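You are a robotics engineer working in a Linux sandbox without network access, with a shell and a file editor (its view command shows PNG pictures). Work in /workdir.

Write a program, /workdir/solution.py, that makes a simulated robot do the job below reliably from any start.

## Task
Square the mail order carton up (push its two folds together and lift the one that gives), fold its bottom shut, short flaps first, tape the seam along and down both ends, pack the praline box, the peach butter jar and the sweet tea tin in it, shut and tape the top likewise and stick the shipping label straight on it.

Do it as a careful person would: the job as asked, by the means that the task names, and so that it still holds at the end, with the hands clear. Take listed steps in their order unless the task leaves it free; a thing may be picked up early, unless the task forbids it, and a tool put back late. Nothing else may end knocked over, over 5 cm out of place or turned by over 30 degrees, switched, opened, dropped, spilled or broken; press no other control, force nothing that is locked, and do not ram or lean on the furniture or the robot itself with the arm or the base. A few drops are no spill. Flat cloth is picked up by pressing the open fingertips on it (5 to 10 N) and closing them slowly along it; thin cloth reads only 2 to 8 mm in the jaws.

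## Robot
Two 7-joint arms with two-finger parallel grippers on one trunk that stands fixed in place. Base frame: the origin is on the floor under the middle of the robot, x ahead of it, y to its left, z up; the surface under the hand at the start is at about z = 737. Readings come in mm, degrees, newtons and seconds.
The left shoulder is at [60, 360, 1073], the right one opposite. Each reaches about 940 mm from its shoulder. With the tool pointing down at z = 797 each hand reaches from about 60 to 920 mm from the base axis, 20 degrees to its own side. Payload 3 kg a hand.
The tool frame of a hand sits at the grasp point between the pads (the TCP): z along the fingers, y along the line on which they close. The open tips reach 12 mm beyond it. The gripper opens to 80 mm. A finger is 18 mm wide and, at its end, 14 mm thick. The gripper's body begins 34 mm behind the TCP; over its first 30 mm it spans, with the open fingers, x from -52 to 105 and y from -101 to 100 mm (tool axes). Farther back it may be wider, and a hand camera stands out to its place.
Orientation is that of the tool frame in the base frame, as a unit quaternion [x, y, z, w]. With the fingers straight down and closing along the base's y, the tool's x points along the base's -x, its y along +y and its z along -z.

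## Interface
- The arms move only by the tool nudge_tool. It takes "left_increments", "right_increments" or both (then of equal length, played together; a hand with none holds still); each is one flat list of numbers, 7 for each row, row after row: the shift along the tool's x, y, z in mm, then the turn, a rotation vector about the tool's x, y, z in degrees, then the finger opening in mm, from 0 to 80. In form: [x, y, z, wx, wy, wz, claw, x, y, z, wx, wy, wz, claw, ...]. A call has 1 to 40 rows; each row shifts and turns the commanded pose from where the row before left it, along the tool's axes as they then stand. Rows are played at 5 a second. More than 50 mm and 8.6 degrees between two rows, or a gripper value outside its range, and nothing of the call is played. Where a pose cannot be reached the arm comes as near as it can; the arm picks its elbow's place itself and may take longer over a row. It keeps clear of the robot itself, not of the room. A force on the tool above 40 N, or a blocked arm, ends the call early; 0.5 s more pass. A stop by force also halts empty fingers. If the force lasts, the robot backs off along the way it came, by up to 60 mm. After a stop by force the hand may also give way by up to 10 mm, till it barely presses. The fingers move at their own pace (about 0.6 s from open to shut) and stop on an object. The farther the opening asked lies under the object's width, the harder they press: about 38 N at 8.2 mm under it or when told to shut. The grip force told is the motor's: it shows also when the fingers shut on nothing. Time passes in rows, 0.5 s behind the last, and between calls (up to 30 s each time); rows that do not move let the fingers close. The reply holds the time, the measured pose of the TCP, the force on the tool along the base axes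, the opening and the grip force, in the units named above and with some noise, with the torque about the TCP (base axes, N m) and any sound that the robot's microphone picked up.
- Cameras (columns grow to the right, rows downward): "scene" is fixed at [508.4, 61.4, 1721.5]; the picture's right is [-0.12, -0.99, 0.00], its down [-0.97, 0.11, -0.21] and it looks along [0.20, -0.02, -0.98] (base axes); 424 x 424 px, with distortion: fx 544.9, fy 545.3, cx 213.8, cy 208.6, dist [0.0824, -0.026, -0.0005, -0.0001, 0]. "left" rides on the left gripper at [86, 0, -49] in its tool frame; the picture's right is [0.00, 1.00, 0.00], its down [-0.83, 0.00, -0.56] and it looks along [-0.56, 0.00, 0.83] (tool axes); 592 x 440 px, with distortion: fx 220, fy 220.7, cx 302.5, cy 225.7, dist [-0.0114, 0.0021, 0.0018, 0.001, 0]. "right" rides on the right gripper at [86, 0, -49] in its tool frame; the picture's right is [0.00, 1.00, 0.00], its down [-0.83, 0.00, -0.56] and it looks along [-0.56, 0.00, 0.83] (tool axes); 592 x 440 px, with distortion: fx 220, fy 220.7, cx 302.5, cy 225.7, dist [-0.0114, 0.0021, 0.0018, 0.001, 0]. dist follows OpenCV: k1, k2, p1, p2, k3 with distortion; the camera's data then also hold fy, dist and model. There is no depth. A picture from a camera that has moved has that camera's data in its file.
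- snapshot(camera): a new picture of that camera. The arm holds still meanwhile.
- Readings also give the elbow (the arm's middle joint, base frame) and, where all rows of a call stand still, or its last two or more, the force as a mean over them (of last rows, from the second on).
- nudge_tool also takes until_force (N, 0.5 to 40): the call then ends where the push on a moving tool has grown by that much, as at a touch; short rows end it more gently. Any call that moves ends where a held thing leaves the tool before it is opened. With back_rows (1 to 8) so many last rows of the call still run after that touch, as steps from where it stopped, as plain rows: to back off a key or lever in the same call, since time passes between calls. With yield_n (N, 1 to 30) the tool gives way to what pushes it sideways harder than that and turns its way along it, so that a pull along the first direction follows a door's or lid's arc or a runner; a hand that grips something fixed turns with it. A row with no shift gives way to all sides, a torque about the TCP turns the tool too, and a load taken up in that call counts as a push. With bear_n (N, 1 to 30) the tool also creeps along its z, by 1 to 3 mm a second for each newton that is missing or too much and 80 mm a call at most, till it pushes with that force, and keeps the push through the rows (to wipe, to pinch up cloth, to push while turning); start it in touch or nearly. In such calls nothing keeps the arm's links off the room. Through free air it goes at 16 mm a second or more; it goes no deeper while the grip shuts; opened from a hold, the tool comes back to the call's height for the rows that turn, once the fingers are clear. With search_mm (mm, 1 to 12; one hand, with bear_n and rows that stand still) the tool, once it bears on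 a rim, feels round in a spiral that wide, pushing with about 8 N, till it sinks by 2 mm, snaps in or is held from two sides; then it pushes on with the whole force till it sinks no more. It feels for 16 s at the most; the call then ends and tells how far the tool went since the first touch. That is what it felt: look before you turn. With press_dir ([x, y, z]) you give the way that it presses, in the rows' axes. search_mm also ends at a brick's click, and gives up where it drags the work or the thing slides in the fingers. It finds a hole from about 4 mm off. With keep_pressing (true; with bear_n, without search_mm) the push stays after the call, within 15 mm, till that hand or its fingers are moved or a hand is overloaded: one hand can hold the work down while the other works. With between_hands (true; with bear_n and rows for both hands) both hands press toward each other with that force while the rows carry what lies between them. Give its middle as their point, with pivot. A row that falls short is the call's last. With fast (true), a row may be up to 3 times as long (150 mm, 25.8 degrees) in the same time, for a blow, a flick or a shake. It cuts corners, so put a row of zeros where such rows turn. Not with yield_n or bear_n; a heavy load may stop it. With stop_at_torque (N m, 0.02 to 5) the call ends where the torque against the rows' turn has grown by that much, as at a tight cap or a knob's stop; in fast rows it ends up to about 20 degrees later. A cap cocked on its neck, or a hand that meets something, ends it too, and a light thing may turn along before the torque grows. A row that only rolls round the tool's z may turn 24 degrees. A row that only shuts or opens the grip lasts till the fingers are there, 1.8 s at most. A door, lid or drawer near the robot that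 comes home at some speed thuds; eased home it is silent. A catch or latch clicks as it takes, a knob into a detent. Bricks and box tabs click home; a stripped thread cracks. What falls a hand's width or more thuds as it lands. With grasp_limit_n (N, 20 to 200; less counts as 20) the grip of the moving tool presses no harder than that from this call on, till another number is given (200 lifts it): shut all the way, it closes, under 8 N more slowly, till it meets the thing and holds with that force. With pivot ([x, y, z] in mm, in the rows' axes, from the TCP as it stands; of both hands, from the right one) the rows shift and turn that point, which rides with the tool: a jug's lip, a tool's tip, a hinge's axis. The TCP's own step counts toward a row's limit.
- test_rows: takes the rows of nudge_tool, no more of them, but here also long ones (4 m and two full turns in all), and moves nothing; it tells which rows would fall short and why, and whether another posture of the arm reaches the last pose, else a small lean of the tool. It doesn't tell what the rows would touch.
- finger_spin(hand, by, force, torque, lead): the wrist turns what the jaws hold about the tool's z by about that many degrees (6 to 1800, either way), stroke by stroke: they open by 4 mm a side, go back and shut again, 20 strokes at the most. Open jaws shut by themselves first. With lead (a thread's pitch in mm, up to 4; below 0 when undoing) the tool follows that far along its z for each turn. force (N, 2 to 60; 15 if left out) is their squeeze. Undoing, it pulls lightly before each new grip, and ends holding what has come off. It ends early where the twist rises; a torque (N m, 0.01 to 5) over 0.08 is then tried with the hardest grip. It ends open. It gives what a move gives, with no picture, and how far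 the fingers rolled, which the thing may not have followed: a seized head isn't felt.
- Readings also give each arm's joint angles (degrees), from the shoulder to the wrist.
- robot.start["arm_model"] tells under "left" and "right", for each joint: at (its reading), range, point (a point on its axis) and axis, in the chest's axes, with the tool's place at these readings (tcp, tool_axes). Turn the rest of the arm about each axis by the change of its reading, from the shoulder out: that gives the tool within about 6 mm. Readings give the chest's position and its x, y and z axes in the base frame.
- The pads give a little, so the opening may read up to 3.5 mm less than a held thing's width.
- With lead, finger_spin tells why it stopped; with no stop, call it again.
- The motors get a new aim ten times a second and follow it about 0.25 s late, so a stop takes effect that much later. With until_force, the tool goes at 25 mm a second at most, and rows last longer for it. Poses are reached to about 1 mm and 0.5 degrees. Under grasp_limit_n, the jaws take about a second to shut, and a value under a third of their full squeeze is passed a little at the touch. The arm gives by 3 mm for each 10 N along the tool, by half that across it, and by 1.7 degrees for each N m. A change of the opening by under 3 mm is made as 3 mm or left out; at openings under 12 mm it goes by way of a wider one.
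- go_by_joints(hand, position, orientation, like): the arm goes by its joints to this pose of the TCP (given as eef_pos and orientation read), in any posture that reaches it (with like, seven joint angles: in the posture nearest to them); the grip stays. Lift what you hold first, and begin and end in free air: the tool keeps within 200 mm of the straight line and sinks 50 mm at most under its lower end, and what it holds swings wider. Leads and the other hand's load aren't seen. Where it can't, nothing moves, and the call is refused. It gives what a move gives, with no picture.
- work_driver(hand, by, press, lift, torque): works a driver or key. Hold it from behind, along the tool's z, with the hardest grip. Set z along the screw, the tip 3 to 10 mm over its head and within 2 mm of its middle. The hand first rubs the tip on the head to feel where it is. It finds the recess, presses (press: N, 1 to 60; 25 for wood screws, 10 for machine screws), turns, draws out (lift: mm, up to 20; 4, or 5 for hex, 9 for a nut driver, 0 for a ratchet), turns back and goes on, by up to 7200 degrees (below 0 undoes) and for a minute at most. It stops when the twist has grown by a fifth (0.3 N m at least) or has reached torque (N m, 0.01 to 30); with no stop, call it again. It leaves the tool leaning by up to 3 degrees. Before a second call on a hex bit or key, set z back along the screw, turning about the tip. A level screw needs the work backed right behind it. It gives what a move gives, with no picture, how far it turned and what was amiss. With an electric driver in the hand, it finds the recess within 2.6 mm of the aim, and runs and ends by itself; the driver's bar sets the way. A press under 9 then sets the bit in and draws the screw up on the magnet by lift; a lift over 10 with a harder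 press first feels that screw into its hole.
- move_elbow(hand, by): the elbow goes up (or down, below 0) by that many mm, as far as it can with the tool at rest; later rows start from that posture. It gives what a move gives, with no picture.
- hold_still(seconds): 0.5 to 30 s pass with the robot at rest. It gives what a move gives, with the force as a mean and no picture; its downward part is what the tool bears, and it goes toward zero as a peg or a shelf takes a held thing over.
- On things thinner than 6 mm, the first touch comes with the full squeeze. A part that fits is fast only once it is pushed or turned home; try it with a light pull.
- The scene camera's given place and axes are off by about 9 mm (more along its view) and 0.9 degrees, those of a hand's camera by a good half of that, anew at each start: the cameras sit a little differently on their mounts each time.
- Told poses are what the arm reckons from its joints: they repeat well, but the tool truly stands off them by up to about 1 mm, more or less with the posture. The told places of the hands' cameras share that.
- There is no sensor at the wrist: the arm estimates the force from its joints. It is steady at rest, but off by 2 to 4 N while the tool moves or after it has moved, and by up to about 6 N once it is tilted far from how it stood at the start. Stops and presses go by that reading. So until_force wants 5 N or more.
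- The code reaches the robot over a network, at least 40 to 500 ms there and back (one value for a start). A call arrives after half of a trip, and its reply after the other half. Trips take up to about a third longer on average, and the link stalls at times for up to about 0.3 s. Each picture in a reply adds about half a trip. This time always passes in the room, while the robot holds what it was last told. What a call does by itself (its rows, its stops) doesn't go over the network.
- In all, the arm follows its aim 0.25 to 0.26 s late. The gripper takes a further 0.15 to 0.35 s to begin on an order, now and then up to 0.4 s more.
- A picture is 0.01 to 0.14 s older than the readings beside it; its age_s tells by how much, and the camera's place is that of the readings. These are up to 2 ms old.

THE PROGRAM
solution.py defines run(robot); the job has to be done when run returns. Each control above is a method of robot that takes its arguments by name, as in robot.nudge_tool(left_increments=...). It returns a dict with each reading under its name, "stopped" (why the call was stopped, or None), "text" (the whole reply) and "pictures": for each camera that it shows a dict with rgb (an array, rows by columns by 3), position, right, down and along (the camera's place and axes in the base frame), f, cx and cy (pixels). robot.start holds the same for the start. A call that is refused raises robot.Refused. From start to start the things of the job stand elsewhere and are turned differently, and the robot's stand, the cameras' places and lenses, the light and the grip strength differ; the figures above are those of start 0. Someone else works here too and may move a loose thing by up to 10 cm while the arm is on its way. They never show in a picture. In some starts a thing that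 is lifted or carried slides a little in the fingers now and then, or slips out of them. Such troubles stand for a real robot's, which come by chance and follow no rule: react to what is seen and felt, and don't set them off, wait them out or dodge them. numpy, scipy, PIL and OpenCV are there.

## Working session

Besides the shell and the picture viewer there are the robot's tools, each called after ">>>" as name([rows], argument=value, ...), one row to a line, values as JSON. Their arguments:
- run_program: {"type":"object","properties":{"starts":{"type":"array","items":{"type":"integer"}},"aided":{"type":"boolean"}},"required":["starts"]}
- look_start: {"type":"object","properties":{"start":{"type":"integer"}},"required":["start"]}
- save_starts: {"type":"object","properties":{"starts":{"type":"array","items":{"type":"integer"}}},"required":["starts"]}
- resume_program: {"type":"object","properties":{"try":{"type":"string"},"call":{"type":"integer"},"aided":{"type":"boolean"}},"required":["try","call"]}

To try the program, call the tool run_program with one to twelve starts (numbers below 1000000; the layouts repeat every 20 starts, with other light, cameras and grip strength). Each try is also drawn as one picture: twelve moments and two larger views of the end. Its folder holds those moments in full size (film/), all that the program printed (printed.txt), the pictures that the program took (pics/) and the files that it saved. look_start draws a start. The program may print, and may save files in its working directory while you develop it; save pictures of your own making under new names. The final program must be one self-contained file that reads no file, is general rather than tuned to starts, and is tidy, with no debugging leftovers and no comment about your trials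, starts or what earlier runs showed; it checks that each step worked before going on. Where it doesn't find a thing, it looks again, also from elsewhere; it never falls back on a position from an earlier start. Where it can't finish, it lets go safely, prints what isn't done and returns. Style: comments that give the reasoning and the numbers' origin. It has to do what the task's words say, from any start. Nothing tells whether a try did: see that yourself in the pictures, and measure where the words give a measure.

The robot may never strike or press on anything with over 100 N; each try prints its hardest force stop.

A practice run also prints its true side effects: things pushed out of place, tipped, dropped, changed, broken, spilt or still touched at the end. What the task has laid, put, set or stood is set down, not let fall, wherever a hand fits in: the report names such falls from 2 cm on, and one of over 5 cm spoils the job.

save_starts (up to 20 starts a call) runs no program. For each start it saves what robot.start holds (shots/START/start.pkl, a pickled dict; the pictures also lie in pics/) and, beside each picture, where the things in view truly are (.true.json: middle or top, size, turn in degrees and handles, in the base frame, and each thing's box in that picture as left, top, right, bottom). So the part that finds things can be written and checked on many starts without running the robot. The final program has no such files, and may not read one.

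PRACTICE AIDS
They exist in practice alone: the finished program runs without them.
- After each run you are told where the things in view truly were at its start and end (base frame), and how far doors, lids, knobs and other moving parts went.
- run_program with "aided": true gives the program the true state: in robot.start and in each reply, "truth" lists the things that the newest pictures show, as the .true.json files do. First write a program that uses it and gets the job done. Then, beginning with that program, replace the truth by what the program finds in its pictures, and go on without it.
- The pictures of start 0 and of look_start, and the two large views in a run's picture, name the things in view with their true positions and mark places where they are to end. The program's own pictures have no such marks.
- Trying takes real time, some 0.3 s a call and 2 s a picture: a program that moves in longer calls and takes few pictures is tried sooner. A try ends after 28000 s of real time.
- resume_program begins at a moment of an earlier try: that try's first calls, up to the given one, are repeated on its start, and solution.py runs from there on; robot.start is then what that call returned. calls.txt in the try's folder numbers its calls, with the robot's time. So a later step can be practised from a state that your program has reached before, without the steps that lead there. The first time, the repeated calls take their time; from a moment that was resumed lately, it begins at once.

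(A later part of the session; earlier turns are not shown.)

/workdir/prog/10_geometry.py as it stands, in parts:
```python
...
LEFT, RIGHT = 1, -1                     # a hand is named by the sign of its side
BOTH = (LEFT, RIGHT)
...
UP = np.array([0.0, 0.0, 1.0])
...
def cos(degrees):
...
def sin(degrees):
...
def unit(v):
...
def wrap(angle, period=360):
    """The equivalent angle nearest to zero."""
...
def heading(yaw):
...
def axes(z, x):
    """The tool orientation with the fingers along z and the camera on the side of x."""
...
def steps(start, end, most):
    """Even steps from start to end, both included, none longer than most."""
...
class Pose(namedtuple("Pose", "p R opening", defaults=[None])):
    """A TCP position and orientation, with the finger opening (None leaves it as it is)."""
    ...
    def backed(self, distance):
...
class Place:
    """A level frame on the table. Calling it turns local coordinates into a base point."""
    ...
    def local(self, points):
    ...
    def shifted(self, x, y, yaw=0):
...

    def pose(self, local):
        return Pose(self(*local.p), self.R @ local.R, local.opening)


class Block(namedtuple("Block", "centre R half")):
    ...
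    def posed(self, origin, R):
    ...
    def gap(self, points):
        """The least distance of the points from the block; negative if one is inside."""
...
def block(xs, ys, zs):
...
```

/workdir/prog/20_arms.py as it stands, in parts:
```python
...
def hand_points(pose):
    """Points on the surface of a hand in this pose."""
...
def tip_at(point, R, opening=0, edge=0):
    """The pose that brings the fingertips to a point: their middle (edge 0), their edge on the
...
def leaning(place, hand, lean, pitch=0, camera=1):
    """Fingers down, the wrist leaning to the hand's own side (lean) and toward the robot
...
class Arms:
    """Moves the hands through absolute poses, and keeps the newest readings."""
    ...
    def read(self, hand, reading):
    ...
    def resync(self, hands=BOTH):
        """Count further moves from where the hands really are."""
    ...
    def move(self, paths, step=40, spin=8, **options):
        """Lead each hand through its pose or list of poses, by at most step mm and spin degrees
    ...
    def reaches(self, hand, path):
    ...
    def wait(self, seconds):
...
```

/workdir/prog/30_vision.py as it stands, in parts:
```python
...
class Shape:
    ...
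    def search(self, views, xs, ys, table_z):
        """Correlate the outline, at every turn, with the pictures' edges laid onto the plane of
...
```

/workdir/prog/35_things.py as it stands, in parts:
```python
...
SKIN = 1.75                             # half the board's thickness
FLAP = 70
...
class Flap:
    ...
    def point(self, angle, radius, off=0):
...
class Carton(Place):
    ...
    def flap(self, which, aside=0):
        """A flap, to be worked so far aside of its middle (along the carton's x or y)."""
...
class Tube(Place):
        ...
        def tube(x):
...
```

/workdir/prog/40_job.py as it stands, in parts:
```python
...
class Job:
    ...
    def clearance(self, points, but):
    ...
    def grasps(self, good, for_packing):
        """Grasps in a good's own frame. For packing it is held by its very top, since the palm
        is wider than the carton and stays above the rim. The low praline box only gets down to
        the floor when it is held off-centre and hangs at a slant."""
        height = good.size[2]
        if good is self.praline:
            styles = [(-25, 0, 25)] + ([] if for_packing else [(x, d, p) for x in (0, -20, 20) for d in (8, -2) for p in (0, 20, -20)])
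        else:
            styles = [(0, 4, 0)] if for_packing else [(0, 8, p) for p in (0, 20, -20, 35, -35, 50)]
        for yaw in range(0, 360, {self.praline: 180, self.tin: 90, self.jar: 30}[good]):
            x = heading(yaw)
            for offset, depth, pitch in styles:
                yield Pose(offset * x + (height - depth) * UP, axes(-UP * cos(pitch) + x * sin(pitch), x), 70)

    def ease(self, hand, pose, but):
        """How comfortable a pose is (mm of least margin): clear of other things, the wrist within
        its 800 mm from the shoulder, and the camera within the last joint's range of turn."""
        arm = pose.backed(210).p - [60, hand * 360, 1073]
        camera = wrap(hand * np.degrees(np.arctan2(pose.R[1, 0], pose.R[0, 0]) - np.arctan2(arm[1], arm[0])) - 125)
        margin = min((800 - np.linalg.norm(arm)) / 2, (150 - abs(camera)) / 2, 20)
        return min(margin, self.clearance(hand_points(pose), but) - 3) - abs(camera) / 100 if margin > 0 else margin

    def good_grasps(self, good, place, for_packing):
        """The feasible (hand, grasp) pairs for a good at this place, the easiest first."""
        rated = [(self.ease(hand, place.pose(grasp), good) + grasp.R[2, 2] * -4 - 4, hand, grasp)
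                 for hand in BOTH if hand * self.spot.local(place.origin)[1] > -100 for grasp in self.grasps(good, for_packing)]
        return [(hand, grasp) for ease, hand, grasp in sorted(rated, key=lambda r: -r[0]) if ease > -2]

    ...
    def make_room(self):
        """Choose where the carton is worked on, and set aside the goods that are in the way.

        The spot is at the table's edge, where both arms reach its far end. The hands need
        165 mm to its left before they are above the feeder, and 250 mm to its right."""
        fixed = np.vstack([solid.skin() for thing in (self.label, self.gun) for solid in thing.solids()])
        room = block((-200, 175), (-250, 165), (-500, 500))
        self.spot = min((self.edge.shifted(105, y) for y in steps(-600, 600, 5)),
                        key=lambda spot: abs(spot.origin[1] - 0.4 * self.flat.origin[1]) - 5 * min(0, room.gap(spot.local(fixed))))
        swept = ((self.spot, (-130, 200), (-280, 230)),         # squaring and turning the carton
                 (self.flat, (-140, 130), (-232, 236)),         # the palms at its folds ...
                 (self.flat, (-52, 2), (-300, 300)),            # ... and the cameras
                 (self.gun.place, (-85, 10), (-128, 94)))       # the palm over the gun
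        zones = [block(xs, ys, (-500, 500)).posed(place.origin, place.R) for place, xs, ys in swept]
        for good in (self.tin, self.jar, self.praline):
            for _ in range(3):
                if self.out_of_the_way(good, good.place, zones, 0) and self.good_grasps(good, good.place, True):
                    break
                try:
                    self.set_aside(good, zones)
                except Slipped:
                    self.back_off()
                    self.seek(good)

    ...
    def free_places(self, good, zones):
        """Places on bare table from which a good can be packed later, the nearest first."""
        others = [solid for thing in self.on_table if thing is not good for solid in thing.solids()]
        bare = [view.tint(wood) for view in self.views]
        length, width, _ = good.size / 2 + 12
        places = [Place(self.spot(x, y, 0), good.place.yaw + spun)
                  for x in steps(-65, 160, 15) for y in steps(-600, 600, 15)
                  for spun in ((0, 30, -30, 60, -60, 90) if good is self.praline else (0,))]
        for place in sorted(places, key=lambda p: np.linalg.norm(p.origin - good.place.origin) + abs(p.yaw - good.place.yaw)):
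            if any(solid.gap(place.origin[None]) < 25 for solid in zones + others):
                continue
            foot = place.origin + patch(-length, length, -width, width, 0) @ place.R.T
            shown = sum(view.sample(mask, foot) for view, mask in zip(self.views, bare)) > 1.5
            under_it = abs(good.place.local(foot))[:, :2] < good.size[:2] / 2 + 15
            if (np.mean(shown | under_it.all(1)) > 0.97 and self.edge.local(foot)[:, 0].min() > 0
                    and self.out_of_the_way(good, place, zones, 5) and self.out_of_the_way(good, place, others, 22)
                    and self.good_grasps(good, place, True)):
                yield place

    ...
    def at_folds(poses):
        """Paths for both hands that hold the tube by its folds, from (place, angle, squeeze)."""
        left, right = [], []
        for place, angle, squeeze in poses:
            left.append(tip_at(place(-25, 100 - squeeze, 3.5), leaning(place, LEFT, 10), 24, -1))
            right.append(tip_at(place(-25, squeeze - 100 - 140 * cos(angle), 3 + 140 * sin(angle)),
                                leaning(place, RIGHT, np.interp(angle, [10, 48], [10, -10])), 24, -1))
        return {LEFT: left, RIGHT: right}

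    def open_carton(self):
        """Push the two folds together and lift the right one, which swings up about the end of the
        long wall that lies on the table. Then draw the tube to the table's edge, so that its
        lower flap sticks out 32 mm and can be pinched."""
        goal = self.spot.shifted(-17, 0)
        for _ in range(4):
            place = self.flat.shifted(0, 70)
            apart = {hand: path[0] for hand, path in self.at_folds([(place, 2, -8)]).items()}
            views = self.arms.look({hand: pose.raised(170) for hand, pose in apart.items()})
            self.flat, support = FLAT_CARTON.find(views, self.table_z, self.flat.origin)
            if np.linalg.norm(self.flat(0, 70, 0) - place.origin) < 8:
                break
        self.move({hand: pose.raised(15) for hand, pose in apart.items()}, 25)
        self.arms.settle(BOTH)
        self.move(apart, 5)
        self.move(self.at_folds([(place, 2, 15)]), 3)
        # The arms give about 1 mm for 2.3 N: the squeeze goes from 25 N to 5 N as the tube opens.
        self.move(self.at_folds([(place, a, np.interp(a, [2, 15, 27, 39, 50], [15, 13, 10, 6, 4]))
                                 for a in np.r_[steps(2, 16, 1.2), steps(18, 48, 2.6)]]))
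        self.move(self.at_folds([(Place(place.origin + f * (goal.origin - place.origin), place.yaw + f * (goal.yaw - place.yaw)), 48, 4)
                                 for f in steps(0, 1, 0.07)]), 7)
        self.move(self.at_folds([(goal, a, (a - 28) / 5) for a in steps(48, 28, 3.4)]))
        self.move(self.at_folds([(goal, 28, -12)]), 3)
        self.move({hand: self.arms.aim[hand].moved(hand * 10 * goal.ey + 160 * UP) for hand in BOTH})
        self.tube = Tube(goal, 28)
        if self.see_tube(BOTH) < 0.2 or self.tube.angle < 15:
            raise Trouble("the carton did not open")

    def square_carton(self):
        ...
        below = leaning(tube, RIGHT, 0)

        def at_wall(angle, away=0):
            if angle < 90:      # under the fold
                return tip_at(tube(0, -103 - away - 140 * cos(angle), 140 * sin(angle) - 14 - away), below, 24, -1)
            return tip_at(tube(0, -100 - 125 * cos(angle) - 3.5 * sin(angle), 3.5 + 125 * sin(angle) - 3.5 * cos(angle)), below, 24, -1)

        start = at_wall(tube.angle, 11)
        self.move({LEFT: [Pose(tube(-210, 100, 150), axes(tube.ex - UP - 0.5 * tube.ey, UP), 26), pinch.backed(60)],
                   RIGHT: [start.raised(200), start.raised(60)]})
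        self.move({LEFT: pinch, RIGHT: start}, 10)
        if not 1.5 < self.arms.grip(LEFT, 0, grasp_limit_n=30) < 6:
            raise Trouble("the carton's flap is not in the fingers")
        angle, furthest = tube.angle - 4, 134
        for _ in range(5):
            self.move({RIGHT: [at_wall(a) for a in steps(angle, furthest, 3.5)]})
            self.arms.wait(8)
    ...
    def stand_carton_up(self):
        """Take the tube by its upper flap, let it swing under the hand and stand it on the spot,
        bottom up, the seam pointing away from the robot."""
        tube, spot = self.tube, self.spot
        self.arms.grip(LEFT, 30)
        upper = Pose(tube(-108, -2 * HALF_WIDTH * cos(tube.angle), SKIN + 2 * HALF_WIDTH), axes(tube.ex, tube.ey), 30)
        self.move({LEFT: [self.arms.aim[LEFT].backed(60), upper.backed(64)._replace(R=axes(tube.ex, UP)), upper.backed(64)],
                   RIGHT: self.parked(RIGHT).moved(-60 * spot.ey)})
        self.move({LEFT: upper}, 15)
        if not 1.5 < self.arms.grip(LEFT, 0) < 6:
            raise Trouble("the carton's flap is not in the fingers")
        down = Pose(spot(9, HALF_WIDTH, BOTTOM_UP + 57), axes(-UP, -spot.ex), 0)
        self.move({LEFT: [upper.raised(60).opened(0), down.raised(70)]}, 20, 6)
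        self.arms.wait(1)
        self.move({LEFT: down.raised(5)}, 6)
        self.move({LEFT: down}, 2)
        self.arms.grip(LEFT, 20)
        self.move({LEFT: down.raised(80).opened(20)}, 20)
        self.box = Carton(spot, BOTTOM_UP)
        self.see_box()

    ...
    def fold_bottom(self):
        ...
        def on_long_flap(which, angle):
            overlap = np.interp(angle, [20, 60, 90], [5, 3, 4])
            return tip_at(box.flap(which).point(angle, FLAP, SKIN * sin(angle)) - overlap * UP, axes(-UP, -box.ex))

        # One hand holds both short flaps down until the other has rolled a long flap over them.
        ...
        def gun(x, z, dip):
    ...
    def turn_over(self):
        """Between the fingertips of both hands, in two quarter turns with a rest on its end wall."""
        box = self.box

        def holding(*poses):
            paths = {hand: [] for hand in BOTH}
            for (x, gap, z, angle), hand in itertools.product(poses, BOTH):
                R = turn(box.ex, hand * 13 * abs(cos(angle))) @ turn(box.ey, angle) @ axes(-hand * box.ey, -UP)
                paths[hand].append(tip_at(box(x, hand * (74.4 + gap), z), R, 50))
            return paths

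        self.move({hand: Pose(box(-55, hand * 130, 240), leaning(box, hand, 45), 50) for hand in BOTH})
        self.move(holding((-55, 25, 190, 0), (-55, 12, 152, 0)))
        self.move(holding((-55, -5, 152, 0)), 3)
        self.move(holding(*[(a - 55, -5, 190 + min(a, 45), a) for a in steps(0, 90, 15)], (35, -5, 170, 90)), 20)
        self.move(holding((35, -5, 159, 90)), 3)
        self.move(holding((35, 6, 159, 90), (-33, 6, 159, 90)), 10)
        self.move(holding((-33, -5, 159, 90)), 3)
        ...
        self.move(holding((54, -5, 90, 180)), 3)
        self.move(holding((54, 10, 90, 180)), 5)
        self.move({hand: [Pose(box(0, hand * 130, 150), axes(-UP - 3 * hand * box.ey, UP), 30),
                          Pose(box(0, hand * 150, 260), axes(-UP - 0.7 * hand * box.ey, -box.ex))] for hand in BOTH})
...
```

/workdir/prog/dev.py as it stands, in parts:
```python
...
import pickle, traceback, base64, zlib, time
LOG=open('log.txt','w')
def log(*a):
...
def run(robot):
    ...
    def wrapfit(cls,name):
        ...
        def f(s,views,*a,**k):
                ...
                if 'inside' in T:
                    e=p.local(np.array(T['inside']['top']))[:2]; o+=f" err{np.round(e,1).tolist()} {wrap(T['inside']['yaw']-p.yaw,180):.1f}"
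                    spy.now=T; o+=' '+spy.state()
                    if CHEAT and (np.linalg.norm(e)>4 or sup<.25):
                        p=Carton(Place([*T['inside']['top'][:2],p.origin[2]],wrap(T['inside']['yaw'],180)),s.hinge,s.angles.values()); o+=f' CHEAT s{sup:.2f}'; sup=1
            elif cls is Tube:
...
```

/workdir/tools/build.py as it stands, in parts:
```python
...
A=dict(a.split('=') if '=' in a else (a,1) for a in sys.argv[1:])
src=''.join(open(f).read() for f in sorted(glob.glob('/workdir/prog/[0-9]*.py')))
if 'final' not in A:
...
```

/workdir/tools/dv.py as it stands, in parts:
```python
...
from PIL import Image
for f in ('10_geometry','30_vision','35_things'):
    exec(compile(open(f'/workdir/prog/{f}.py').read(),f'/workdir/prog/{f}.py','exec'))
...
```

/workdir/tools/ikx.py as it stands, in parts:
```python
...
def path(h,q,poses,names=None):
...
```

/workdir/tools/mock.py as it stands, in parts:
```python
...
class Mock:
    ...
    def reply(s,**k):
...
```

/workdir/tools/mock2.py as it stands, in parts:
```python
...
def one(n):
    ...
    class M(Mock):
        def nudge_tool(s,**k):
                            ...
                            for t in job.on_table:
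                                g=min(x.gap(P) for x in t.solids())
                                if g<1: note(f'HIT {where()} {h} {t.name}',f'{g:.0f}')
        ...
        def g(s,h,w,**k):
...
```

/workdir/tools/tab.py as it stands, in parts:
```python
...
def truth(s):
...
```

View /workdir/tmp/a.png

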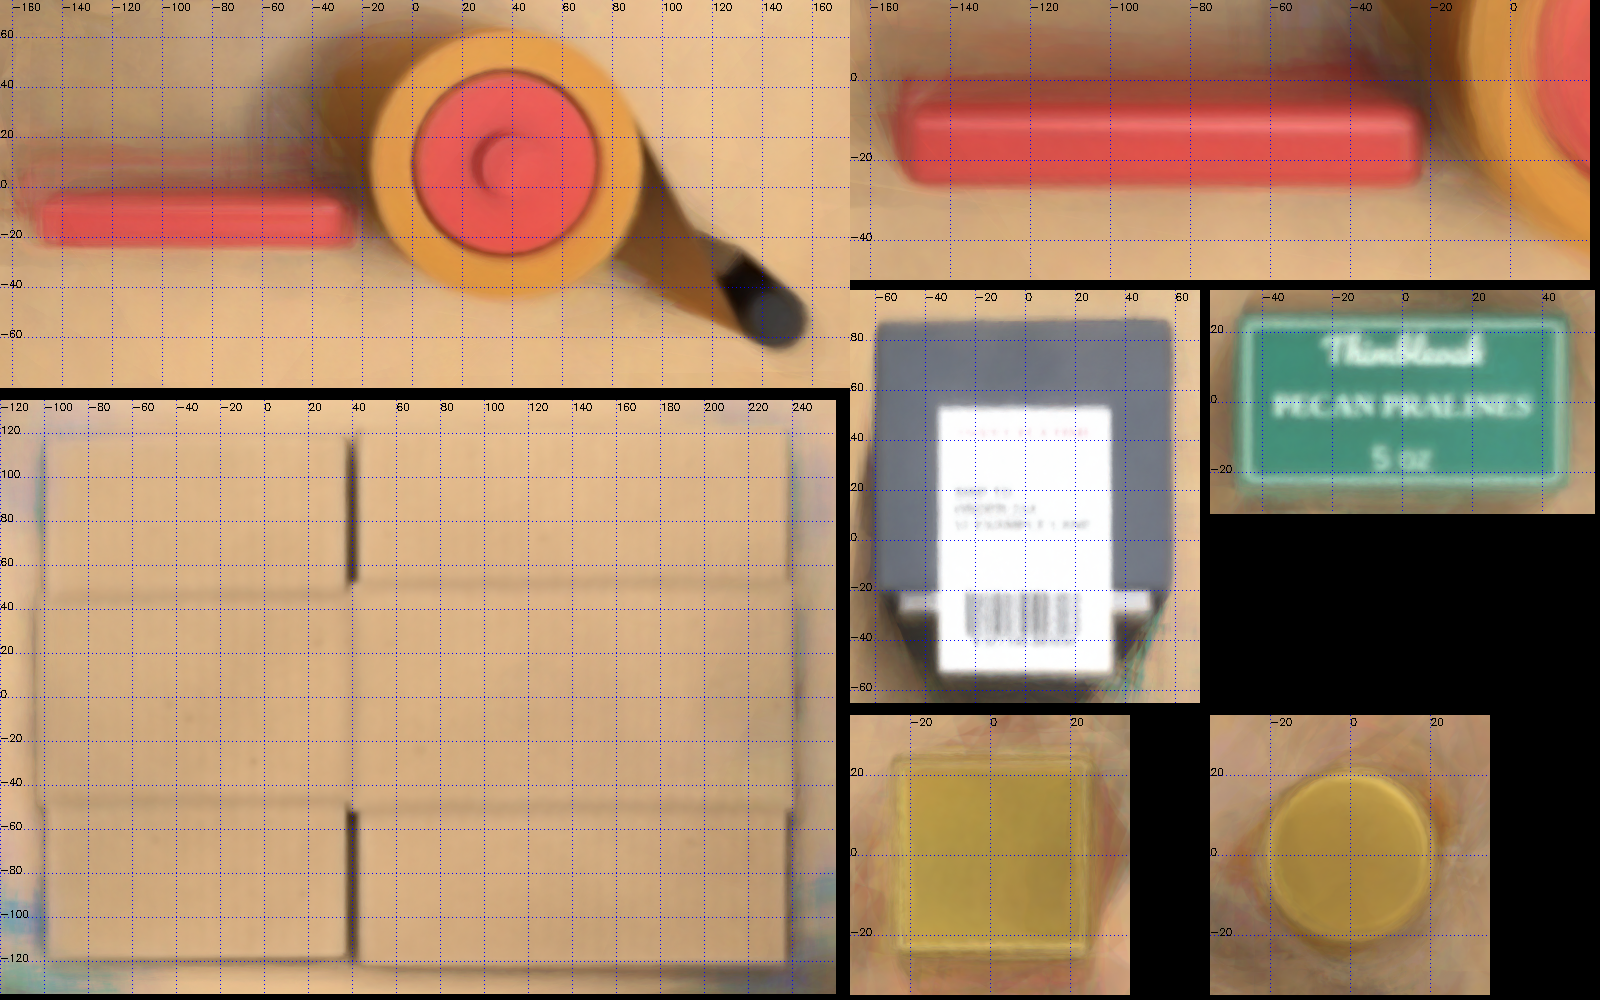

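```bash
cd /workdir && sed -i "s/for f in ('10_geometry','30_vision'/for f in ('10_geometry','20_arms','30_vision'/" tools/dv.py && python tools/plan.py
```

```text
[736.8   3.4 738. ] -17.92184415606478
```

View /workdir/tmp/a.png

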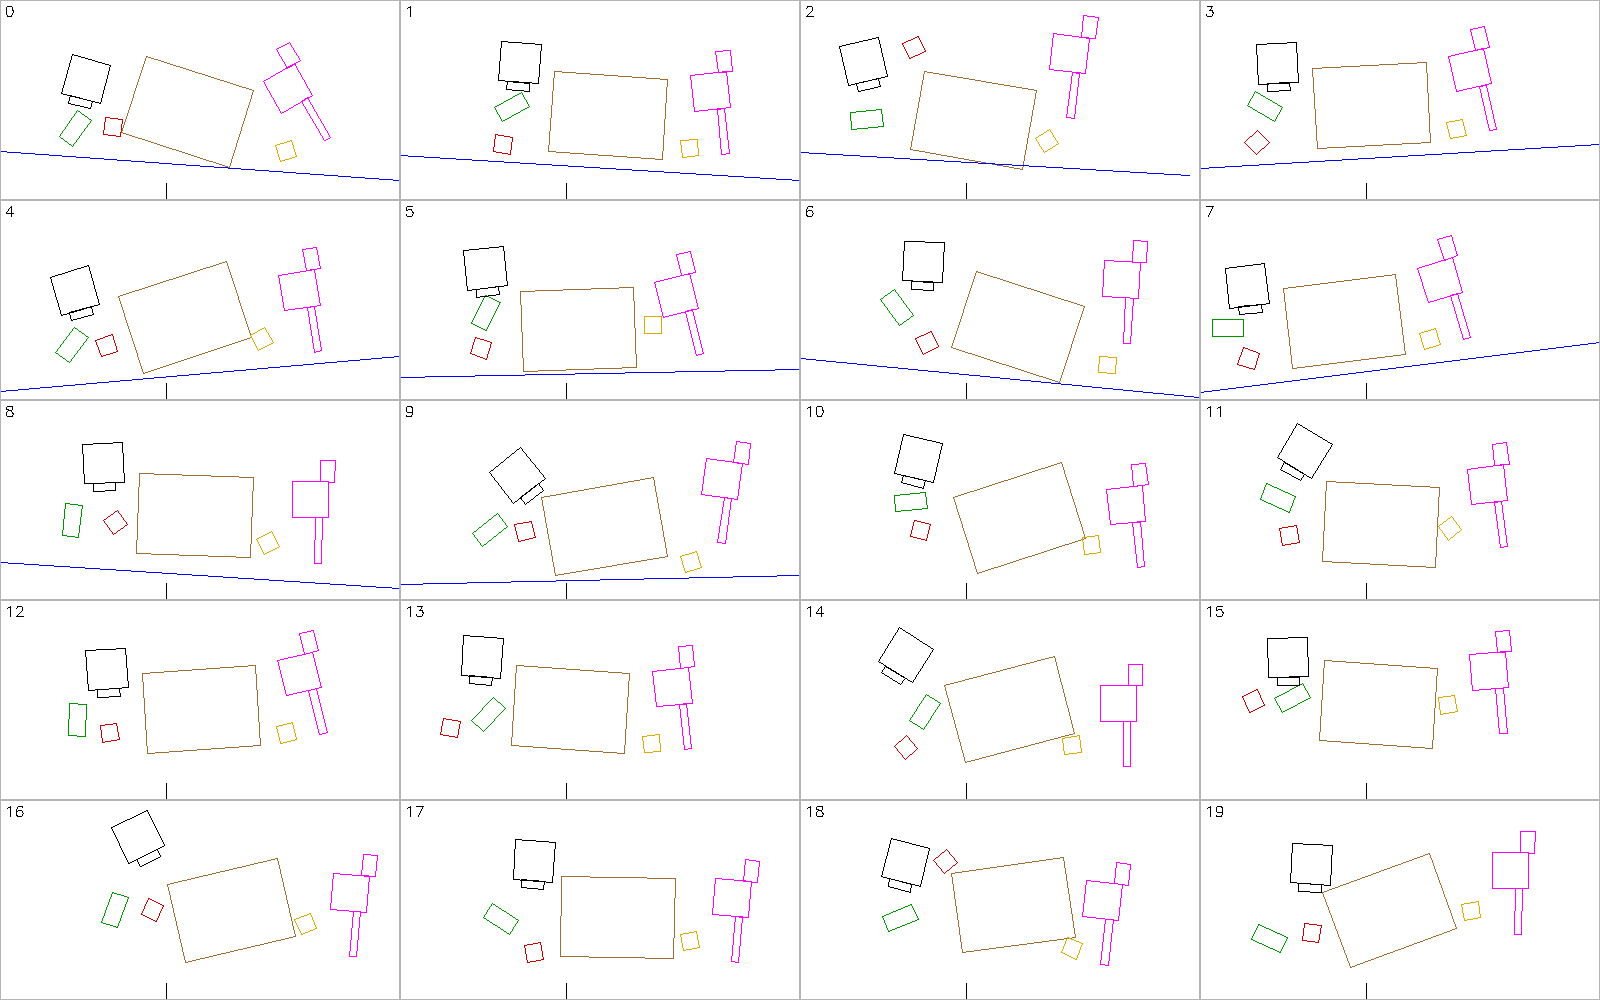

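```bash
cd /workdir && cat > exp/e41.py <<'E'
def run(robot):
    a=Arms(robot); ex,ey=heading(0),heading(90)
    def show(t): a.wait(1); log(t,a.pose(RIGHT).p,[ (k,v) for k,v in a.reply.items() if 'reach' in k])
    show('start')
    r=robot.nudge_tool(right_increments=[-40,0,0,0,0,0,80]*9); log([ (k,v) for k,v in r.items() if 'reach' in k]); show('out')
    r=robot.nudge_tool(right_increments=[40,0,0,0,0,0,80]*9); show('back')
    a.resync(); a.move({RIGHT:Pose(np.array([630,-300,1040.]),axes(-UP,-ex))}); show('again')
    r=robot.nudge_tool(right_increments=[-40,0,0,0,0,0,80]*9+[40,0,0,0,0,0,80]*9); log([ (k,v) for k,v in r.items() if 'reach' in k]); show('in one call')
    a.resync()
    a.move({LEFT:Pose(np.array([420,0,900.]), axes(ex - UP - 0.5 * ey, UP))})
    for yaw in (0,-20):
      for z,cam in ((735,-ey),(880,ey),(940,UP)):
        for y in (50,-50,-130):
            ok=[x for x in range(480,340,-20) if a.reaches(LEFT,[Pose(np.array([500,y,z]),axes(heading(yaw),cam)),Pose(np.array([x,y,z]),axes(heading(yaw),cam))])]
            log(yaw,z,y,min(ok,default=None))
E
python tools/build.py extra=exp/e41.py
```

```text
(no output)
```

>>> run_program(starts=[9], aided=true)

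```text
start 9: the program ran to its end; ended at 33 s after 136 calls; force stops 0; side effects: none; picture: runs/051_start9/film.png
truly, at the start (base frame, mm): mail order carton middle [658.0, -44.0, 732.0], turned -80.0 degrees; praline box middle [661.0, 230.0, 751.0], turned 129.0 degrees; mail order carton inside top [614.0, -52.0, 804.0], turned -80.0 degrees; peach butter jar middle [564.0, -373.0, 764.0], turned -75.0 degrees; sweet tea tin middle [656.0, 125.0, 764.0], turned 102.0 degrees; shipping label middle [800.0, 130.0, 806.0], turned -52.0 degrees; mail order carton back bottom flap middle [598.0, -197.0, 741.0], turned to 0.0 degrees (shut 90.0, open 0.0); mail order carton back wall middle [683.0, -182.0, 741.0], turned to 178.0 degrees (shut 90.0, open 0.0); label feeder middle [825.0, 149.0, 768.0], turned -52.0 degrees; mail order carton front bottom flap middle [573.0, -60.0, 732.0], turned to 0.0 degrees (shut 90.0, open 0.0); mail order carton left wall middle [653.0, -15.0, 739.0], turned to 2.0 degrees (shut 90.0, open 0.0); mail order carton left bottom flap middle [571.0, -29.0, 739.0], turned to 0.0 degrees (shut 90.0, open 0.0); mail order carton back top flap middle [768.0, -167.0, 741.0], turned to 0.0 degrees (shut 90.0, open 0.0); mail order carton left top flap middle [734.0, 0.0, 739.0], turned to 0.0 degrees (shut 90.0, open 0.0); red tape gun middle [775.0, -469.0, 760.0], turned -8.0 degrees; mail order carton front top flap middle [743.0, -29.0, 732.0], turned to 0.0 degrees (shut 90.0, open 0.0)
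truly, at the end (base frame, mm): mail order carton middle [658.0, -44.0, 732.0], turned -80.0 degrees; praline box middle [661.0, 230.0, 751.0], turned 129.0 degrees; mail order carton inside top [614.0, -52.0, 804.0], turned -80.0 degrees; sweet tea tin middle [656.0, 125.0, 764.0], turned 102.0 degrees; shipping label middle [800.0, 130.0, 806.0], turned -52.0 degrees; mail order carton left bottom flap middle [571.0, -29.0, 739.0], turned to 0.0 degrees (shut 90.0, open 0.0); mail order carton front bottom flap middle [573.0, -60.0, 732.0], turned to 0.0 degrees (shut 90.0, open 0.0); mail order carton left wall middle [653.0, -15.0, 739.0], turned to 2.0 degrees (shut 90.0, open 0.0); mail order carton back bottom flap middle [598.0, -197.0, 741.0], turned to 0.0 degrees (shut 90.0, open 0.0); red tape gun middle [775.0, -469.0, 760.0], turned -8.0 degrees; mail order carton right top flap middle [769.0, -197.0, 735.0], turned to -0.0 degrees (shut 90.0, open 0.0); mail order carton back top flap middle [768.0, -167.0, 741.0], turned to 0.0 degrees (shut 90.0, open 0.0); mail order carton left top flap middle [734.0, 0.0, 739.0], turned to 0.0 degrees (shut 90.0, open 0.0); mail order carton right wall middle [688.0, -212.0, 735.0], turned to 2.0 degrees (shut 90.0, open 0.0); mail order carton back wall middle [683.0, -182.0, 741.0], turned to 178.0 degrees (shut 90.0, open 0.0); mail order carton front top flap middle [743.0, -29.0, 732.0], turned to 0.0 degrees (shut 90.0, open 0.0)
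truly, parts that move: mail order carton back bottom flap turns from 90 (shut) to 0 (open) degrees: 0 at the start, 0 to 0 on the way, 0 at the end; mail order carton back wall turns from 90 (shut) to 0 (open) degrees: 178 at the start, 178 to 178 on the way, 178 at the end; mail order carton front bottom flap turns from 90 (shut) to 0 (open) degrees: 0 at the start, 0 to 0 on the way, 0 at the end; mail order carton left wall turns from 90 (shut) to 0 (open) degrees: 2 at the start, 2 to 2 on the way, 2 at the end; mail order carton left bottom flap turns from 90 (shut) to 0 (open) degrees: 0 at the start, 0 to 0 on the way, 0 at the end; mail order carton back top flap turns from 90 (shut) to 0 (open) degrees: 0 at the start, 0 to 0 on the way, 0 at the end; mail order carton left top flap turns from 90 (shut) to 0 (open) degrees: 0 at the start, 0 to 0 on the way, 0 at the end; mail order carton front top flap turns from 90 (shut) to 0 (open) degrees: 0 at the start, 0 to 0 on the way, 0 at the end
```

```bash
cd /workdir && cut -c1-250 runs/051_start9/log.txt
```

```text
start [513.3, -293.4, 990.3] []
[('right hand out of reach, approached as far as the arm can', 'row 9 (row 9: the arm is stretched; short by 20.0 mm and 0.0 degrees)')]
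out [853.3, -293.7, 989.6] []
back [493.7, -293.6, 989.7] []
again [629.0, -300.0, 1040.0] []
[('right hand out of reach, approached as far as the arm can', 'row 6 (row 6: the arm is stretched; short by 26.0 mm and 0.0 degrees)')]
in one call [843.5, -299.8, 1040.2] []
0 735 50 None
0 735 -50 None
0 735 -130 None
0 880 50 None
0 880 -50 None
0 880 -130 None
0 940 50 None
0 940 -50 None
0 940 -130 480
-20 735 50 None
-20 735 -50 None
-20 735 -130 None
-20 880 50 None
-20 880 -50 None
-20 880 -130 None
-20 940 50 None
-20 940 -50 None
-20 940 -130 None
```

```bash
cd /workdir && cat > tools/ed.py <<'E'
"""tiny edit helper: sub(file, old, new)"""
import glob
def sub(old,new,n=1):
    hit=[f for f in glob.glob('/workdir/prog/*.py') if old in open(f).read()]
    assert len(hit)==1,(hit,old[:60]); s=open(hit[0]).read(); assert n==0 or s.count(old)==n,(s.count(old),old[:60]); open(hit[0],'w').write(s.replace(old,new))
def method(name,new,indent=4):
    """replace a whole def (up to the next line with the same or less indentation)"""
    import re
    head='\n'+' '*indent+f'def {name}('
    hit=[f for f in glob.glob('/workdir/prog/[0-9]*.py') if head in open(f).read()]; assert len(hit)==1,(name,hit)
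    s=open(hit[0]).read(); assert s.count(head)==1,name; a=s.index(head)+1
    m=re.search(r'\n+(?= {0,%d}[^ \n])|\n*\Z'%indent,s[a:]); open(hit[0],'w').write(s[:a]+new.strip('\n')+s[a+m.start():])
E
python - <<'E'
import sys; sys.path.insert(0,'tools')
from ed import *
sub("""            return tip_at(box.flap(which).point(angle, FLAP, SKIN * sin(angle)) - overlap * UP, axes(-UP, -box.ex))
""","""            # While the second flap still stands, the palm has to lie along it.
            R = axes(-UP, -box.ex) if which == hand else leaning(box.shifted(0, 0, -hand * 18), hand, 0, camera=-1)
            return tip_at(box.flap(which).point(angle, FLAP, SKIN * sin(angle)) - overlap * UP, R)
""")
sub("pinch.backed(60)],","pinch.backed(38)],")
sub("Pose(tube(-210, 100, 150), axes(tube.ex - UP - 0.5 * tube.ey, UP), 26)","Pose(tube(-190, 100, 150), axes(tube.ex - UP - 0.5 * tube.ey, UP), 26)")
sub("[self.arms.aim[LEFT].backed(60), upper.backed(64)._replace(R=axes(tube.ex, UP)), upper.backed(64)]","[self.arms.aim[LEFT].backed(38), upper.backed(42)._replace(R=axes(tube.ex, UP)), upper.backed(42)]")
sub("leaning(place, LEFT, 10), 24, -1))","leaning(place, LEFT, np.interp(angle, [26, 48], [-22, 2])), 24, -1))")
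sub("""        self.move(self.at_folds([(place, a, np.interp(a, [2, 15, 27, 39, 50], [15, 13, 10, 6, 4]))
                                 for a in np.r_[steps(2, 16, 1.2), steps(18, 48, 2.6)]]))
        self.move(self.at_folds([(Place(place.origin + f * (goal.origin - place.origin), place.yaw + f * (goal.yaw - place.yaw)), 48, 4)
                                 for f in steps(0, 1, 0.07)]), 7)
""","""        way = ([(place, a) for a in np.r_[steps(2, 16, 1.2), steps(18, 26, 2)]] + [(place.toward(goal, f), 26) for f in steps(0, 1, 0.07)]
               + [(goal, a) for a in steps(28, 48, 2.6)])
        self.move(self.at_folds([(at, a, np.interp(a, [2, 15, 27, 39, 50], [15, 13, 10, 6, 4])) for at, a in way]), 7)
""")
sub("""    def pose(self, local):
""","""    def toward(self, other, fraction):
        return Place(self.origin + fraction * (other.origin - self.origin), self.yaw + fraction * (other.yaw - self.yaw))

    def pose(self, local):
""")
sub("""        swept = ((self.spot, (-130, 200), (-280, 230)),         # squaring and turning the carton
                 (self.flat, (-140, 130), (-232, 236)),         # the palms at its folds ...
                 (self.flat, (-52, 2), (-300, 300)),            # ... and the cameras
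                 (self.gun.place, (-85, 10), (-128, 94)))       # the palm over the gun
        zones = [block(xs, ys, (-500, 500)).posed(place.origin, place.R) for place, xs, ys in swept]
""","""        swept = [(self.spot, (-140, 200), (-280, 135), 0),      # the carton
                 (self.spot, (-140, 140), (-280, 230), 50),     # the hands that square and turn it
                 (self.gun.place, (-85, 10), (-128, 94), 0)]    # the palm over the gun
        for fraction in steps(0, 1, 0.34):                      # the right palm and camera, the left fingers
            place = self.flat.toward(self.spot.shifted(-17, -70), fraction)
            swept += [(place, (-135, 125), (-228, 174), 0), (place, (-50, 0), (-298, 200), 0), (place, (-130, 80), (0, 200), 48)]
        zones = [block(xs, ys, (lowest or -100, 500)).posed(place.origin, place.R) for place, xs, ys, lowest in swept]
""")
sub("room = block((-200, 175), (-250, 165), (-500, 500))","room = block((-200, 175), (-250, 180), (-500, 500))")
sub("[(x, d, p) for x in (0, -20, 20) for d in (8, -2) for p in (0, 20, -20)]","[(x, d, p) for x in (0, -20, 20, -35, 35) for d in (8, -5) for p in (0, 20, -20)]")
sub("axes(-UP * cos(pitch) + x * sin(pitch), x), 70)","axes(-UP * cos(pitch) + x * sin(pitch), x), 62)")
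# truth of the carton's middle in the dev log
sub("e=p.local(np.array(T['inside']['top']))[:2];","w=next((T[k]['now'] for k in('left wall','right wall') if k in T),90); mid=np.array(T['inside']['top'])+np.sign(cos(T['inside']['yaw']))*SGN*71.7*cos(w)*p.ex; e=p.local(mid)[:2];")
sub("Place([*T['inside']['top'][:2],p.origin[2]]","Place([*mid[:2],p.origin[2]]")
sub("LOG=open(","SGN=1; LOG=open(")
E
sed -i "s/for t in job.on_table:\n//; s/g=min(x.gap(P) for x in t.solids())/g=min(x.gap(P) for x in t.solids()) if not(t is job.gun and where()[:4] in('take','tape')) else 9/" tools/mock2.py
sed -i "s/return f\"L{n} spot/out=out[:9]; return f\"L{n} spot/" tools/mock2.py
export OMP_NUM_THREADS=1 && python tools/build.py cheat=1 && python tools/mock2.py 2>&1 | sed 's/ q\[[-0-9,]*\]//g' | cut -c1-260
```

```text
L0 spot [662, -24] t717 == DONE | aside tin [45,185] 0; aside jar [-16,-126] 0; aside box [0,2] 30; HIT turn_over:1393 left shipping label 1; HIT turn_over:1394 left shipping label 1; SHORT stick_label:1443 left 17mm 4d; SHORT stick_label:1444 left 40mm 11d; S
L1 spot [653, -86] t696 == DONE | aside jar [1,-165] 0; aside box [-5,0] -30; HIT take:948 left shipping label 1; HIT take:948 left sweet tea tin -0; HIT take:949 left shipping label -2; HIT take:949 left sweet tea tin -0; SHORT pack_good:1418 left 0mm 4d
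L2 spot [666, -5] t708 == DONE | aside tin [-162,237] 0; aside jar [43,-140] 0; aside box [-12,-21] 0
L3 spot [679, -4] t689 == DONE | aside jar [6,-171] 0; aside box [-11,-21] 0; SHORT stick_label:1443 left 5mm 1d; SHORT stick_label:1444 left 11mm 3d; SHORT stick_label:1447 left 2mm 1d; SHORT stick_label:1454 left 12mm 3d
L4 spot [627, -23] t713 == DONE | aside tin [52,176] 0; aside jar [2,-234] 0; aside box [-33,-9] 0; HIT open_carton:1062 right tape gun -0; HIT open_carton:1064 right tape gun -5; HIT open_carton:1065 right tape gun -6; HIT turn_over:1394 left shipping label -
L5 spot [633, -15] t694 == DONE | aside jar [-53,-206] 0; aside box [-13,59] 0; HIT take:948 left sweet tea tin -0; HIT take:949 left sweet tea tin -5
L6 spot [621, -93] t692 == DONE | aside tin [-8,75] 0; aside jar [-6,-70] 0
L7 spot [631, 69] t683 == DONE | aside jar [16,-175] 0; SHORT stick_label:1443 left 27mm 7d; SHORT stick_label:1444 left 50mm 14d; SHORT stick_label:1445 left 37mm 10d; SHORT stick_label:1447 left 37mm 10d; SHORT stick_label:1454 left 44mm 12d
L8 spot [631, -45] t699 == DONE | aside tin [117,151] 0; aside jar [-40,-219] 0
L9 spot [615, -116] t701 == DONE | aside tin [-51,28] 0; aside jar [9,-149] 0; aside box [2,-15] 0; SHORT lay_tape:1355 right 2mm 0d
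L10 spot [624, -62] t46 == FAILED Trouble('there is no room for the praline box') ['make_room:980', 'f:69', 'set_aside:1022', 'take:937', 'choose:1020'] | aside tin [6,70] 0; aside jar [-26,-213] 0
L11 spot [631, -18] t694 == DONE | aside tin [-2,21] 0; aside jar [-84,-218] 0; SHORT fold_top:1262 right 8mm 2d; SHORT fold_top:1264 right 64mm 17d; SHORT fold_top:1266 right 75mm 20d; SHORT see_box:872 right 80mm 21d; SHORT crease_short_flap:1144 right 171mm
L12 spot [666, -65] t712 == DONE | aside tin [-36,169] 0; aside jar [10,-170] 0; aside box [-14,-3] 0; HIT turn_over:1393 left shipping label 0; HIT turn_over:1394 left shipping label -3
L13 spot [676, -7] t691 == DONE | aside jar [7,-172] 0; aside box [-21,-1] 30; SHORT stick_label:1443 left 4mm 1d; SHORT stick_label:1444 left 12mm 3d; SHORT stick_label:1447 left 3mm 1d; SHORT stick_label:1454 left 14mm 4d
L14 spot [653, -52] t714 == DONE | aside tin [-4,51] 0; aside jar [139,-261] 0; aside box [-6,17] 0; HIT open_carton:1062 right tape gun -0; HIT open_carton:1064 right tape gun -5; HIT open_carton:1065 right tape gun -15; HIT open_carton:1069 right tape gun -1
L15 spot [691, -16] t387 == FAILED Trouble('the praline box is out of reach') ['pack:1429', 'pack_good:1416', 'take:937', 'choose:1414'] | aside jar [-50,-238] 0; aside box [-25,-14] 30
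L16 spot [653, -76] t408 == FAILED Trouble('the praline box is out of reach') ['pack:1429', 'pack_good:1416', 'take:937', 'choose:1414'] | aside tin [-102,151] 0; aside jar [-75,-214] 0; aside box [-12,-6] 0; HIT open_carton:1062 right tape gun -0; HIT open_ca
L17 spot [648, -143] t697 == DONE | aside tin [5,29] 0; aside jar [-29,-283] 0; SHORT pack_good:1418 left 46mm 5d; SHORT pack_good:1420 left 18mm 2d; SHORT pack_good:1424 left 46mm 5d; SHORT stick_label:1465 left 51mm 5d; SHORT stick_label:1466 left 37mm 4d
L18 spot [674, -56] t10 == FAILED Trouble('there is no room for the sweet tea tin') ['make_room:980', 'f:69', 'set_aside:1022', 'take:937', 'choose:1020'] | 
L19 spot [644, -74] t700 == DONE | aside tin [33,31] 0; aside jar [-123,-165] 0; SHORT stick_label:1447 left 2mm 1d
```

```bash
cd /workdir && python - <<'E'
import sys; sys.path.insert(0,'tools')
from ed import *
method('ease','''
    def ease(self, hand, pose, but):
        """The least margin (mm) of a pose: clear of other things, the camera within the last
        joint's range of turn, and the wrist's centre within its 719 mm from the shoulder. By the
        arm model that centre lies 210 mm behind the TCP and 88 mm off the tool's axis."""
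        arm, z = pose.backed(210).p - [60, hand * 360, 1073], pose.R[:, 2]
        camera = wrap(hand * np.degrees(np.arctan2(pose.R[1, 0], pose.R[0, 0]) - np.arctan2(arm[1], arm[0])) - 125)
        margin = min(705 - np.linalg.norm(arm - 88 * unit(arm - z * (arm @ z))), 150 - abs(camera)) / 3
        return min(margin, self.clearance(hand_points(pose), but)) if margin > 0 else margin
''')
method('good_grasps','''
    def good_grasps(self, good, place, for_packing, margin=2.5):
        """The feasible (hand, grasp) pairs for a good at this place; easy, deep and upright ones first."""
        rated = [(min(ease, 12) - 4 * grasp.R[2, 2] - 0.3 * grasp.p[2] - 0.05 * np.linalg.norm(grasp.p[:2]), hand, grasp)
                 for hand in BOTH if hand * self.spot.local(place.origin)[1] > -100 for grasp in self.grasps(good, for_packing)
                 if (ease := self.ease(hand, place.pose(grasp), good)) > margin]
        return [(hand, grasp) for _, hand, grasp in sorted(rated, key=lambda r: -r[0])]
''')
sub("self.good_grasps(good, place, True)):","self.good_grasps(good, place, True, 9)):")
sub("self.good_grasps(good, good.place, True):\n                    break","self.good_grasps(good, good.place, True, 5):\n                    break")
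sub("leaning(place, RIGHT, np.interp(angle, [10, 48], [10, -10]))","leaning(place, RIGHT, -15)")
sub("""        swept = [(self.spot, (-140, 200), (-280, 135), 0),      # the carton
                 (self.spot, (-140, 140), (-280, 230), 50),     # the hands that square and turn it
""","""        swept = [(self.spot, (-140, 200), (-130, 135), 0),      # the carton while it is turned
                 (self.spot, (-140, 115), (-272, 215), 0),      # ... and while it is squared
""")
sub("[(place, (-135, 125), (-228, 174), 0), (place, (-50, 0), (-298, 200), 0), (place, (-130, 80), (0, 200), 48)]","[(place, (-122, 122), (-172, 172), 0), (place, (-55, 5), (-200, 200), 0), (place, (-130, 80), (-204, 200), 46)]")
sub("room = block((-200, 175), (-250, 180), (-500, 500))","room = [block((-200, x), ys, (-500, 500)) for x, ys in ((200, (-110, 110)), (115, (-272, 215)))]")
sub("room.gap(spot.local(fixed))","*(part.gap(spot.local(fixed)) for part in room)")
sub("hand * 13 * abs(cos(angle))","hand * 20 * abs(cos(angle))"); sub("z), R, 50))","z), R, 40))")
s=open('prog/40_job.py').read(); a=s.index("        self.move({hand: Pose(box(-55, hand * 130, 240)"); b=s.index("        self.move({hand: [Pose(box(0, hand * 130, 150)")
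s=s[:a]+'''        self.move({hand: Pose(box(-68, hand * 130, 240), leaning(box, hand, 45), 40) for hand in BOTH})
        self.move(holding((-68, 25, 190, 0), (-68, 12, 156, 0)))
        self.move(holding((-68, -5, 156, 0)), 3)
        self.move(holding(*[(1.15 * a - 68, -5, 194 + min(1.2 * a, 50), a) for a in steps(0, 90, 15)], (35, -5, 183, 90)), 20)
        self.move(holding((35, -5, 172, 90)), 3)
        self.move(holding((35, 6, 172, 90), (-36, 6, 172, 90)), 10)
        self.move(holding((-36, -5, 172, 90)), 3)
        self.move(holding((-36, -5, 203, 90), *[(1.15 * a - 139, -5, 213, a) for a in steps(105, 180, 15)], (68, -5, 101, 180)), 20)
        self.move(holding((68, -5, 89, 180)), 3)
        self.move(holding((68, 10, 89, 180)), 5)
'''+s[b:]; open('prog/40_job.py','w').write(s)
E
cat > tools/mockextra.py <<'E'
import os
if os.environ.get('GR'):
    old=G['Job'].set_aside
    def f(s,good,*a):
        r=sorted([(round(s.ease(h,good.place.pose(g),good),1),round(s.clearance(G['hand_points'](good.place.pose(g)),good),1),h,np.int_(g.p).tolist(),np.round(good.place.pose(g).R[:,2],1).tolist()) for h in(1,-1) for g in s.grasps(good,False)],reverse=True)
        print(good.name,np.int_(good.place.origin),str(r[:3]).replace('np.float64','')); return old(s,good,*a)
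    G['Job'].set_aside=f
E
export OMP_NUM_THREADS=1 && python tools/build.py cheat=1 && python tools/mock2.py 2>&1 | sed 's/ q\[[-0-9,]*\]//g; s/SHORT stick_label[^;]*;\?//g' | cut -c1-230; GR=1 python tools/mock2.py 10 18 | cut -c1-220
```

```text
L0 spot [662, -24] t696 == DONE | aside tin [45,185] 0; aside box [0,2] 30;       
L1 spot [655, -51] t683 == DONE | aside tin [4,14] 0; aside box [2,125] 0; SHORT fold_top:1264 right 4mm 1d; SHORT fold_top:1266 right 70mm 18d; SHORT fold_top:1268 right 80mm 21d; SHORT see_box:872 right 77mm 20d; SHORT crease_sh
L2 spot [666, -5] t10 == FAILED Trouble('there is no room for the sweet tea tin') ['make_room:982', 'f:69', 'set_aside:1024', 'take:939', 'choose:1022'] | 
L3 spot [679, 0] t693 == DONE | aside jar [0,-46] 0; aside box [-1,74] 0;    
L4 spot [627, -23] t718 == DONE | aside tin [52,176] 0; aside jar [-28,-56] 0; aside box [-18,-8] 30
L5 spot [633, -5] t686 == DONE | aside jar [-86,-62] 0; aside box [-43,99] 0
L6 spot [624, -63] t700 == DONE | aside tin [-7,90] 0; aside box [-16,50] 0
L7 spot [630, 79] t678 == DONE | aside jar [1,-45] 0;     
L8 spot [632, -35] t688 == DONE | aside tin [-82,84] 0; aside jar [-44,-43] 0
L9 spot [613, -46] t665 == DONE | aside tin [-82,82] 0
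L10 spot [624, -62] t708 == DONE | aside tin [-9,55] 0; aside jar [-41,-48] 0; aside box [25,70] -30;    
L11 spot [631, -18] t695 == DONE | aside jar [-39,-83] 0; aside box [5,16] 0; SHORT fold_top:1264 right 8mm 2d; SHORT fold_top:1266 right 64mm 17d; SHORT fold_top:1268 right 75mm 20d; SHORT see_box:872 right 80mm 21d; SHORT crease
L12 spot [666, -80] t688 == DONE | aside jar [-5,-35] 0; aside box [-29,12] 0
L13 spot [676, 8] t698 == DONE | aside jar [7,-172] 0; aside box [39,134] -60;    
L14 spot [653, -52] t711 == DONE | aside tin [-4,36] 0; aside jar [139,-261] 0; aside box [-21,122] 0
L15 spot [691, -16] t695 == DONE | aside jar [-65,-88] 0; aside box [-25,16] 60
L16 spot [653, -76] t708 == DONE | aside tin [-102,136] 0; aside jar [-60,-34] 0; aside box [48,24] 30
L17 spot [648, -73] t693 == DONE | aside tin [5,114] 0; aside jar [-29,-33] 0
L18 spot [674, -56] t10 == FAILED Trouble('there is no room for the sweet tea tin') ['make_room:982', 'f:69', 'set_aside:1024', 'take:939', 'choose:1022'] | 
L19 spot [644, -29] t690 == DONE | aside tin [48,61] 0; aside jar [-48,-30] 0; 
sweet tea tin [866  63 733] [((-3.1), (-1.8), 1, [0, 0, 59], [0.4, -0.4, -0.8]), ((-3.7), (-10.2), 1, [0, 0, 59], [0.5, -0.6, -0.6]), ((-5.5), (0.7), 1, [0, 0, 59], [0.2, -0.3, -0.9])]
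L10 spot [624, -62] t708 == DONE | aside tin [-9,55] 0; aside jar [-41,-48] 0; aside box [25,70] -30; SHORT stick_label:1445 left 8mm 2d q[21,52,-7,108,0,-33,-82]; SHORT stick_label:1446 left 6mm 1d q[21,52,-7,107,0,-33,
L18 spot [674, -56] t10 == FAILED Trouble('there is no room for the sweet tea tin') ['make_room:982', 'f:6', 'f:69', 'set_aside:1024', 'take:939', 'choose:1022'] | 
```

```bash
cd /workdir && python - <<'E'
import sys; sys.path.insert(0,'tools')
from ed import *
sub("margin = min(705 - np.linalg.norm(arm - 88 * unit(arm - z * (arm @ z))), 150 - abs(camera)) / 3","margin = min(719 - np.linalg.norm(arm - 88 * unit(arm - z * (arm @ z))), 150 - abs(camera)) / 2")
sub("[(0, 8, p) for p in (0, 20, -20, 35, -35, 50)]","[(0, d, p) for d in (8, 0) for p in (0, 20, -20, 35, -35, 45, -45)]")
sub("for_packing, margin=2.5","for_packing, margin=1.5")
sub("self.good_grasps(good, place, True, 9)","self.good_grasps(good, place, True, 12)")
E
export OMP_NUM_THREADS=1 && python tools/build.py cheat=1 && python tools/mock2.py 2>&1 | sed 's/ q\[[-0-9,]*\]//g; s/SHORT stick_label[^;]*;\?//g' | grep -E "FAIL|HIT|SHORT|^L2 |^L18" | cut -c1-230
```

```text
L1 spot [655, -51] t692 == DONE | aside tin [4,14] 0; aside box [2,125] 0; SHORT fold_top:1264 right 4mm 1d; SHORT fold_top:1266 right 70mm 18d; SHORT fold_top:1268 right 80mm 21d; SHORT see_box:872 right 77mm 20d; SHORT crease_sh
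L2 spot [666, -5] t708 == DONE | aside tin [-100,263] 0; aside jar [1,-78] 0; aside box [-26,-5] 0
L11 spot [631, -18] t695 == DONE | aside jar [-39,-83] 0; aside box [5,31] 0; SHORT fold_top:1264 right 8mm 2d; SHORT fold_top:1266 right 64mm 17d; SHORT fold_top:1268 right 75mm 20d; SHORT see_box:872 right 80mm 21d; SHORT crease
L18 spot [674, -56] t10 == FAILED Trouble('there is no room for the sweet tea tin') ['make_room:982', 'f:69', 'set_aside:1024', 'take:939', 'choose:1022'] | 
```

```bash
cd /workdir && export OMP_NUM_THREADS=1; GR=1 python tools/mock2.py 18 | cut -c1-250; python - <<'E'
import sys; sys.path.insert(0,'tools')
from tab import truth
T=truth(18)
for k in('sweet tea tin','shipping label','label feeder'): print({a:b for a,b in T[k].items() if a in('centre','size','yaw','foot_top_z')})
E
```

```text
sweet tea tin [866  63 733] [((-0.6), (-3.6), 1, [0, 0, 67], [0.2, -0.3, -0.9]), ((-1.2), (-9.2), 1, [0, 0, 59], [0.2, -0.3, -0.9]), ((-2.4), (13.9), 1, [0, 0, 67], [0.5, 0.5, -0.7])]
L18 spot [674, -56] t10 == FAILED Trouble('there is no room for the sweet tea tin') ['make_room:982', 'f:6', 'f:69', 'set_aside:1024', 'take:939', 'choose:1022'] | 
{'centre': [866.0, 63.0, 766.0], 'size': [51.0, 51.0, 67.0], 'yaw': 40.0, 'foot_top_z': [733.0, 800.0]}
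{'centre': [833.0, 190.0, 808.0], 'size': [68.0, 104.0, 0.0], 'yaw': -104.0, 'foot_top_z': [807.0, 809.0]}
{'centre': [863.0, 183.0, 770.0], 'size': [120.0, 118.0, 75.0], 'yaw': -104.0, 'foot_top_z': [733.0, 808.0]}
```

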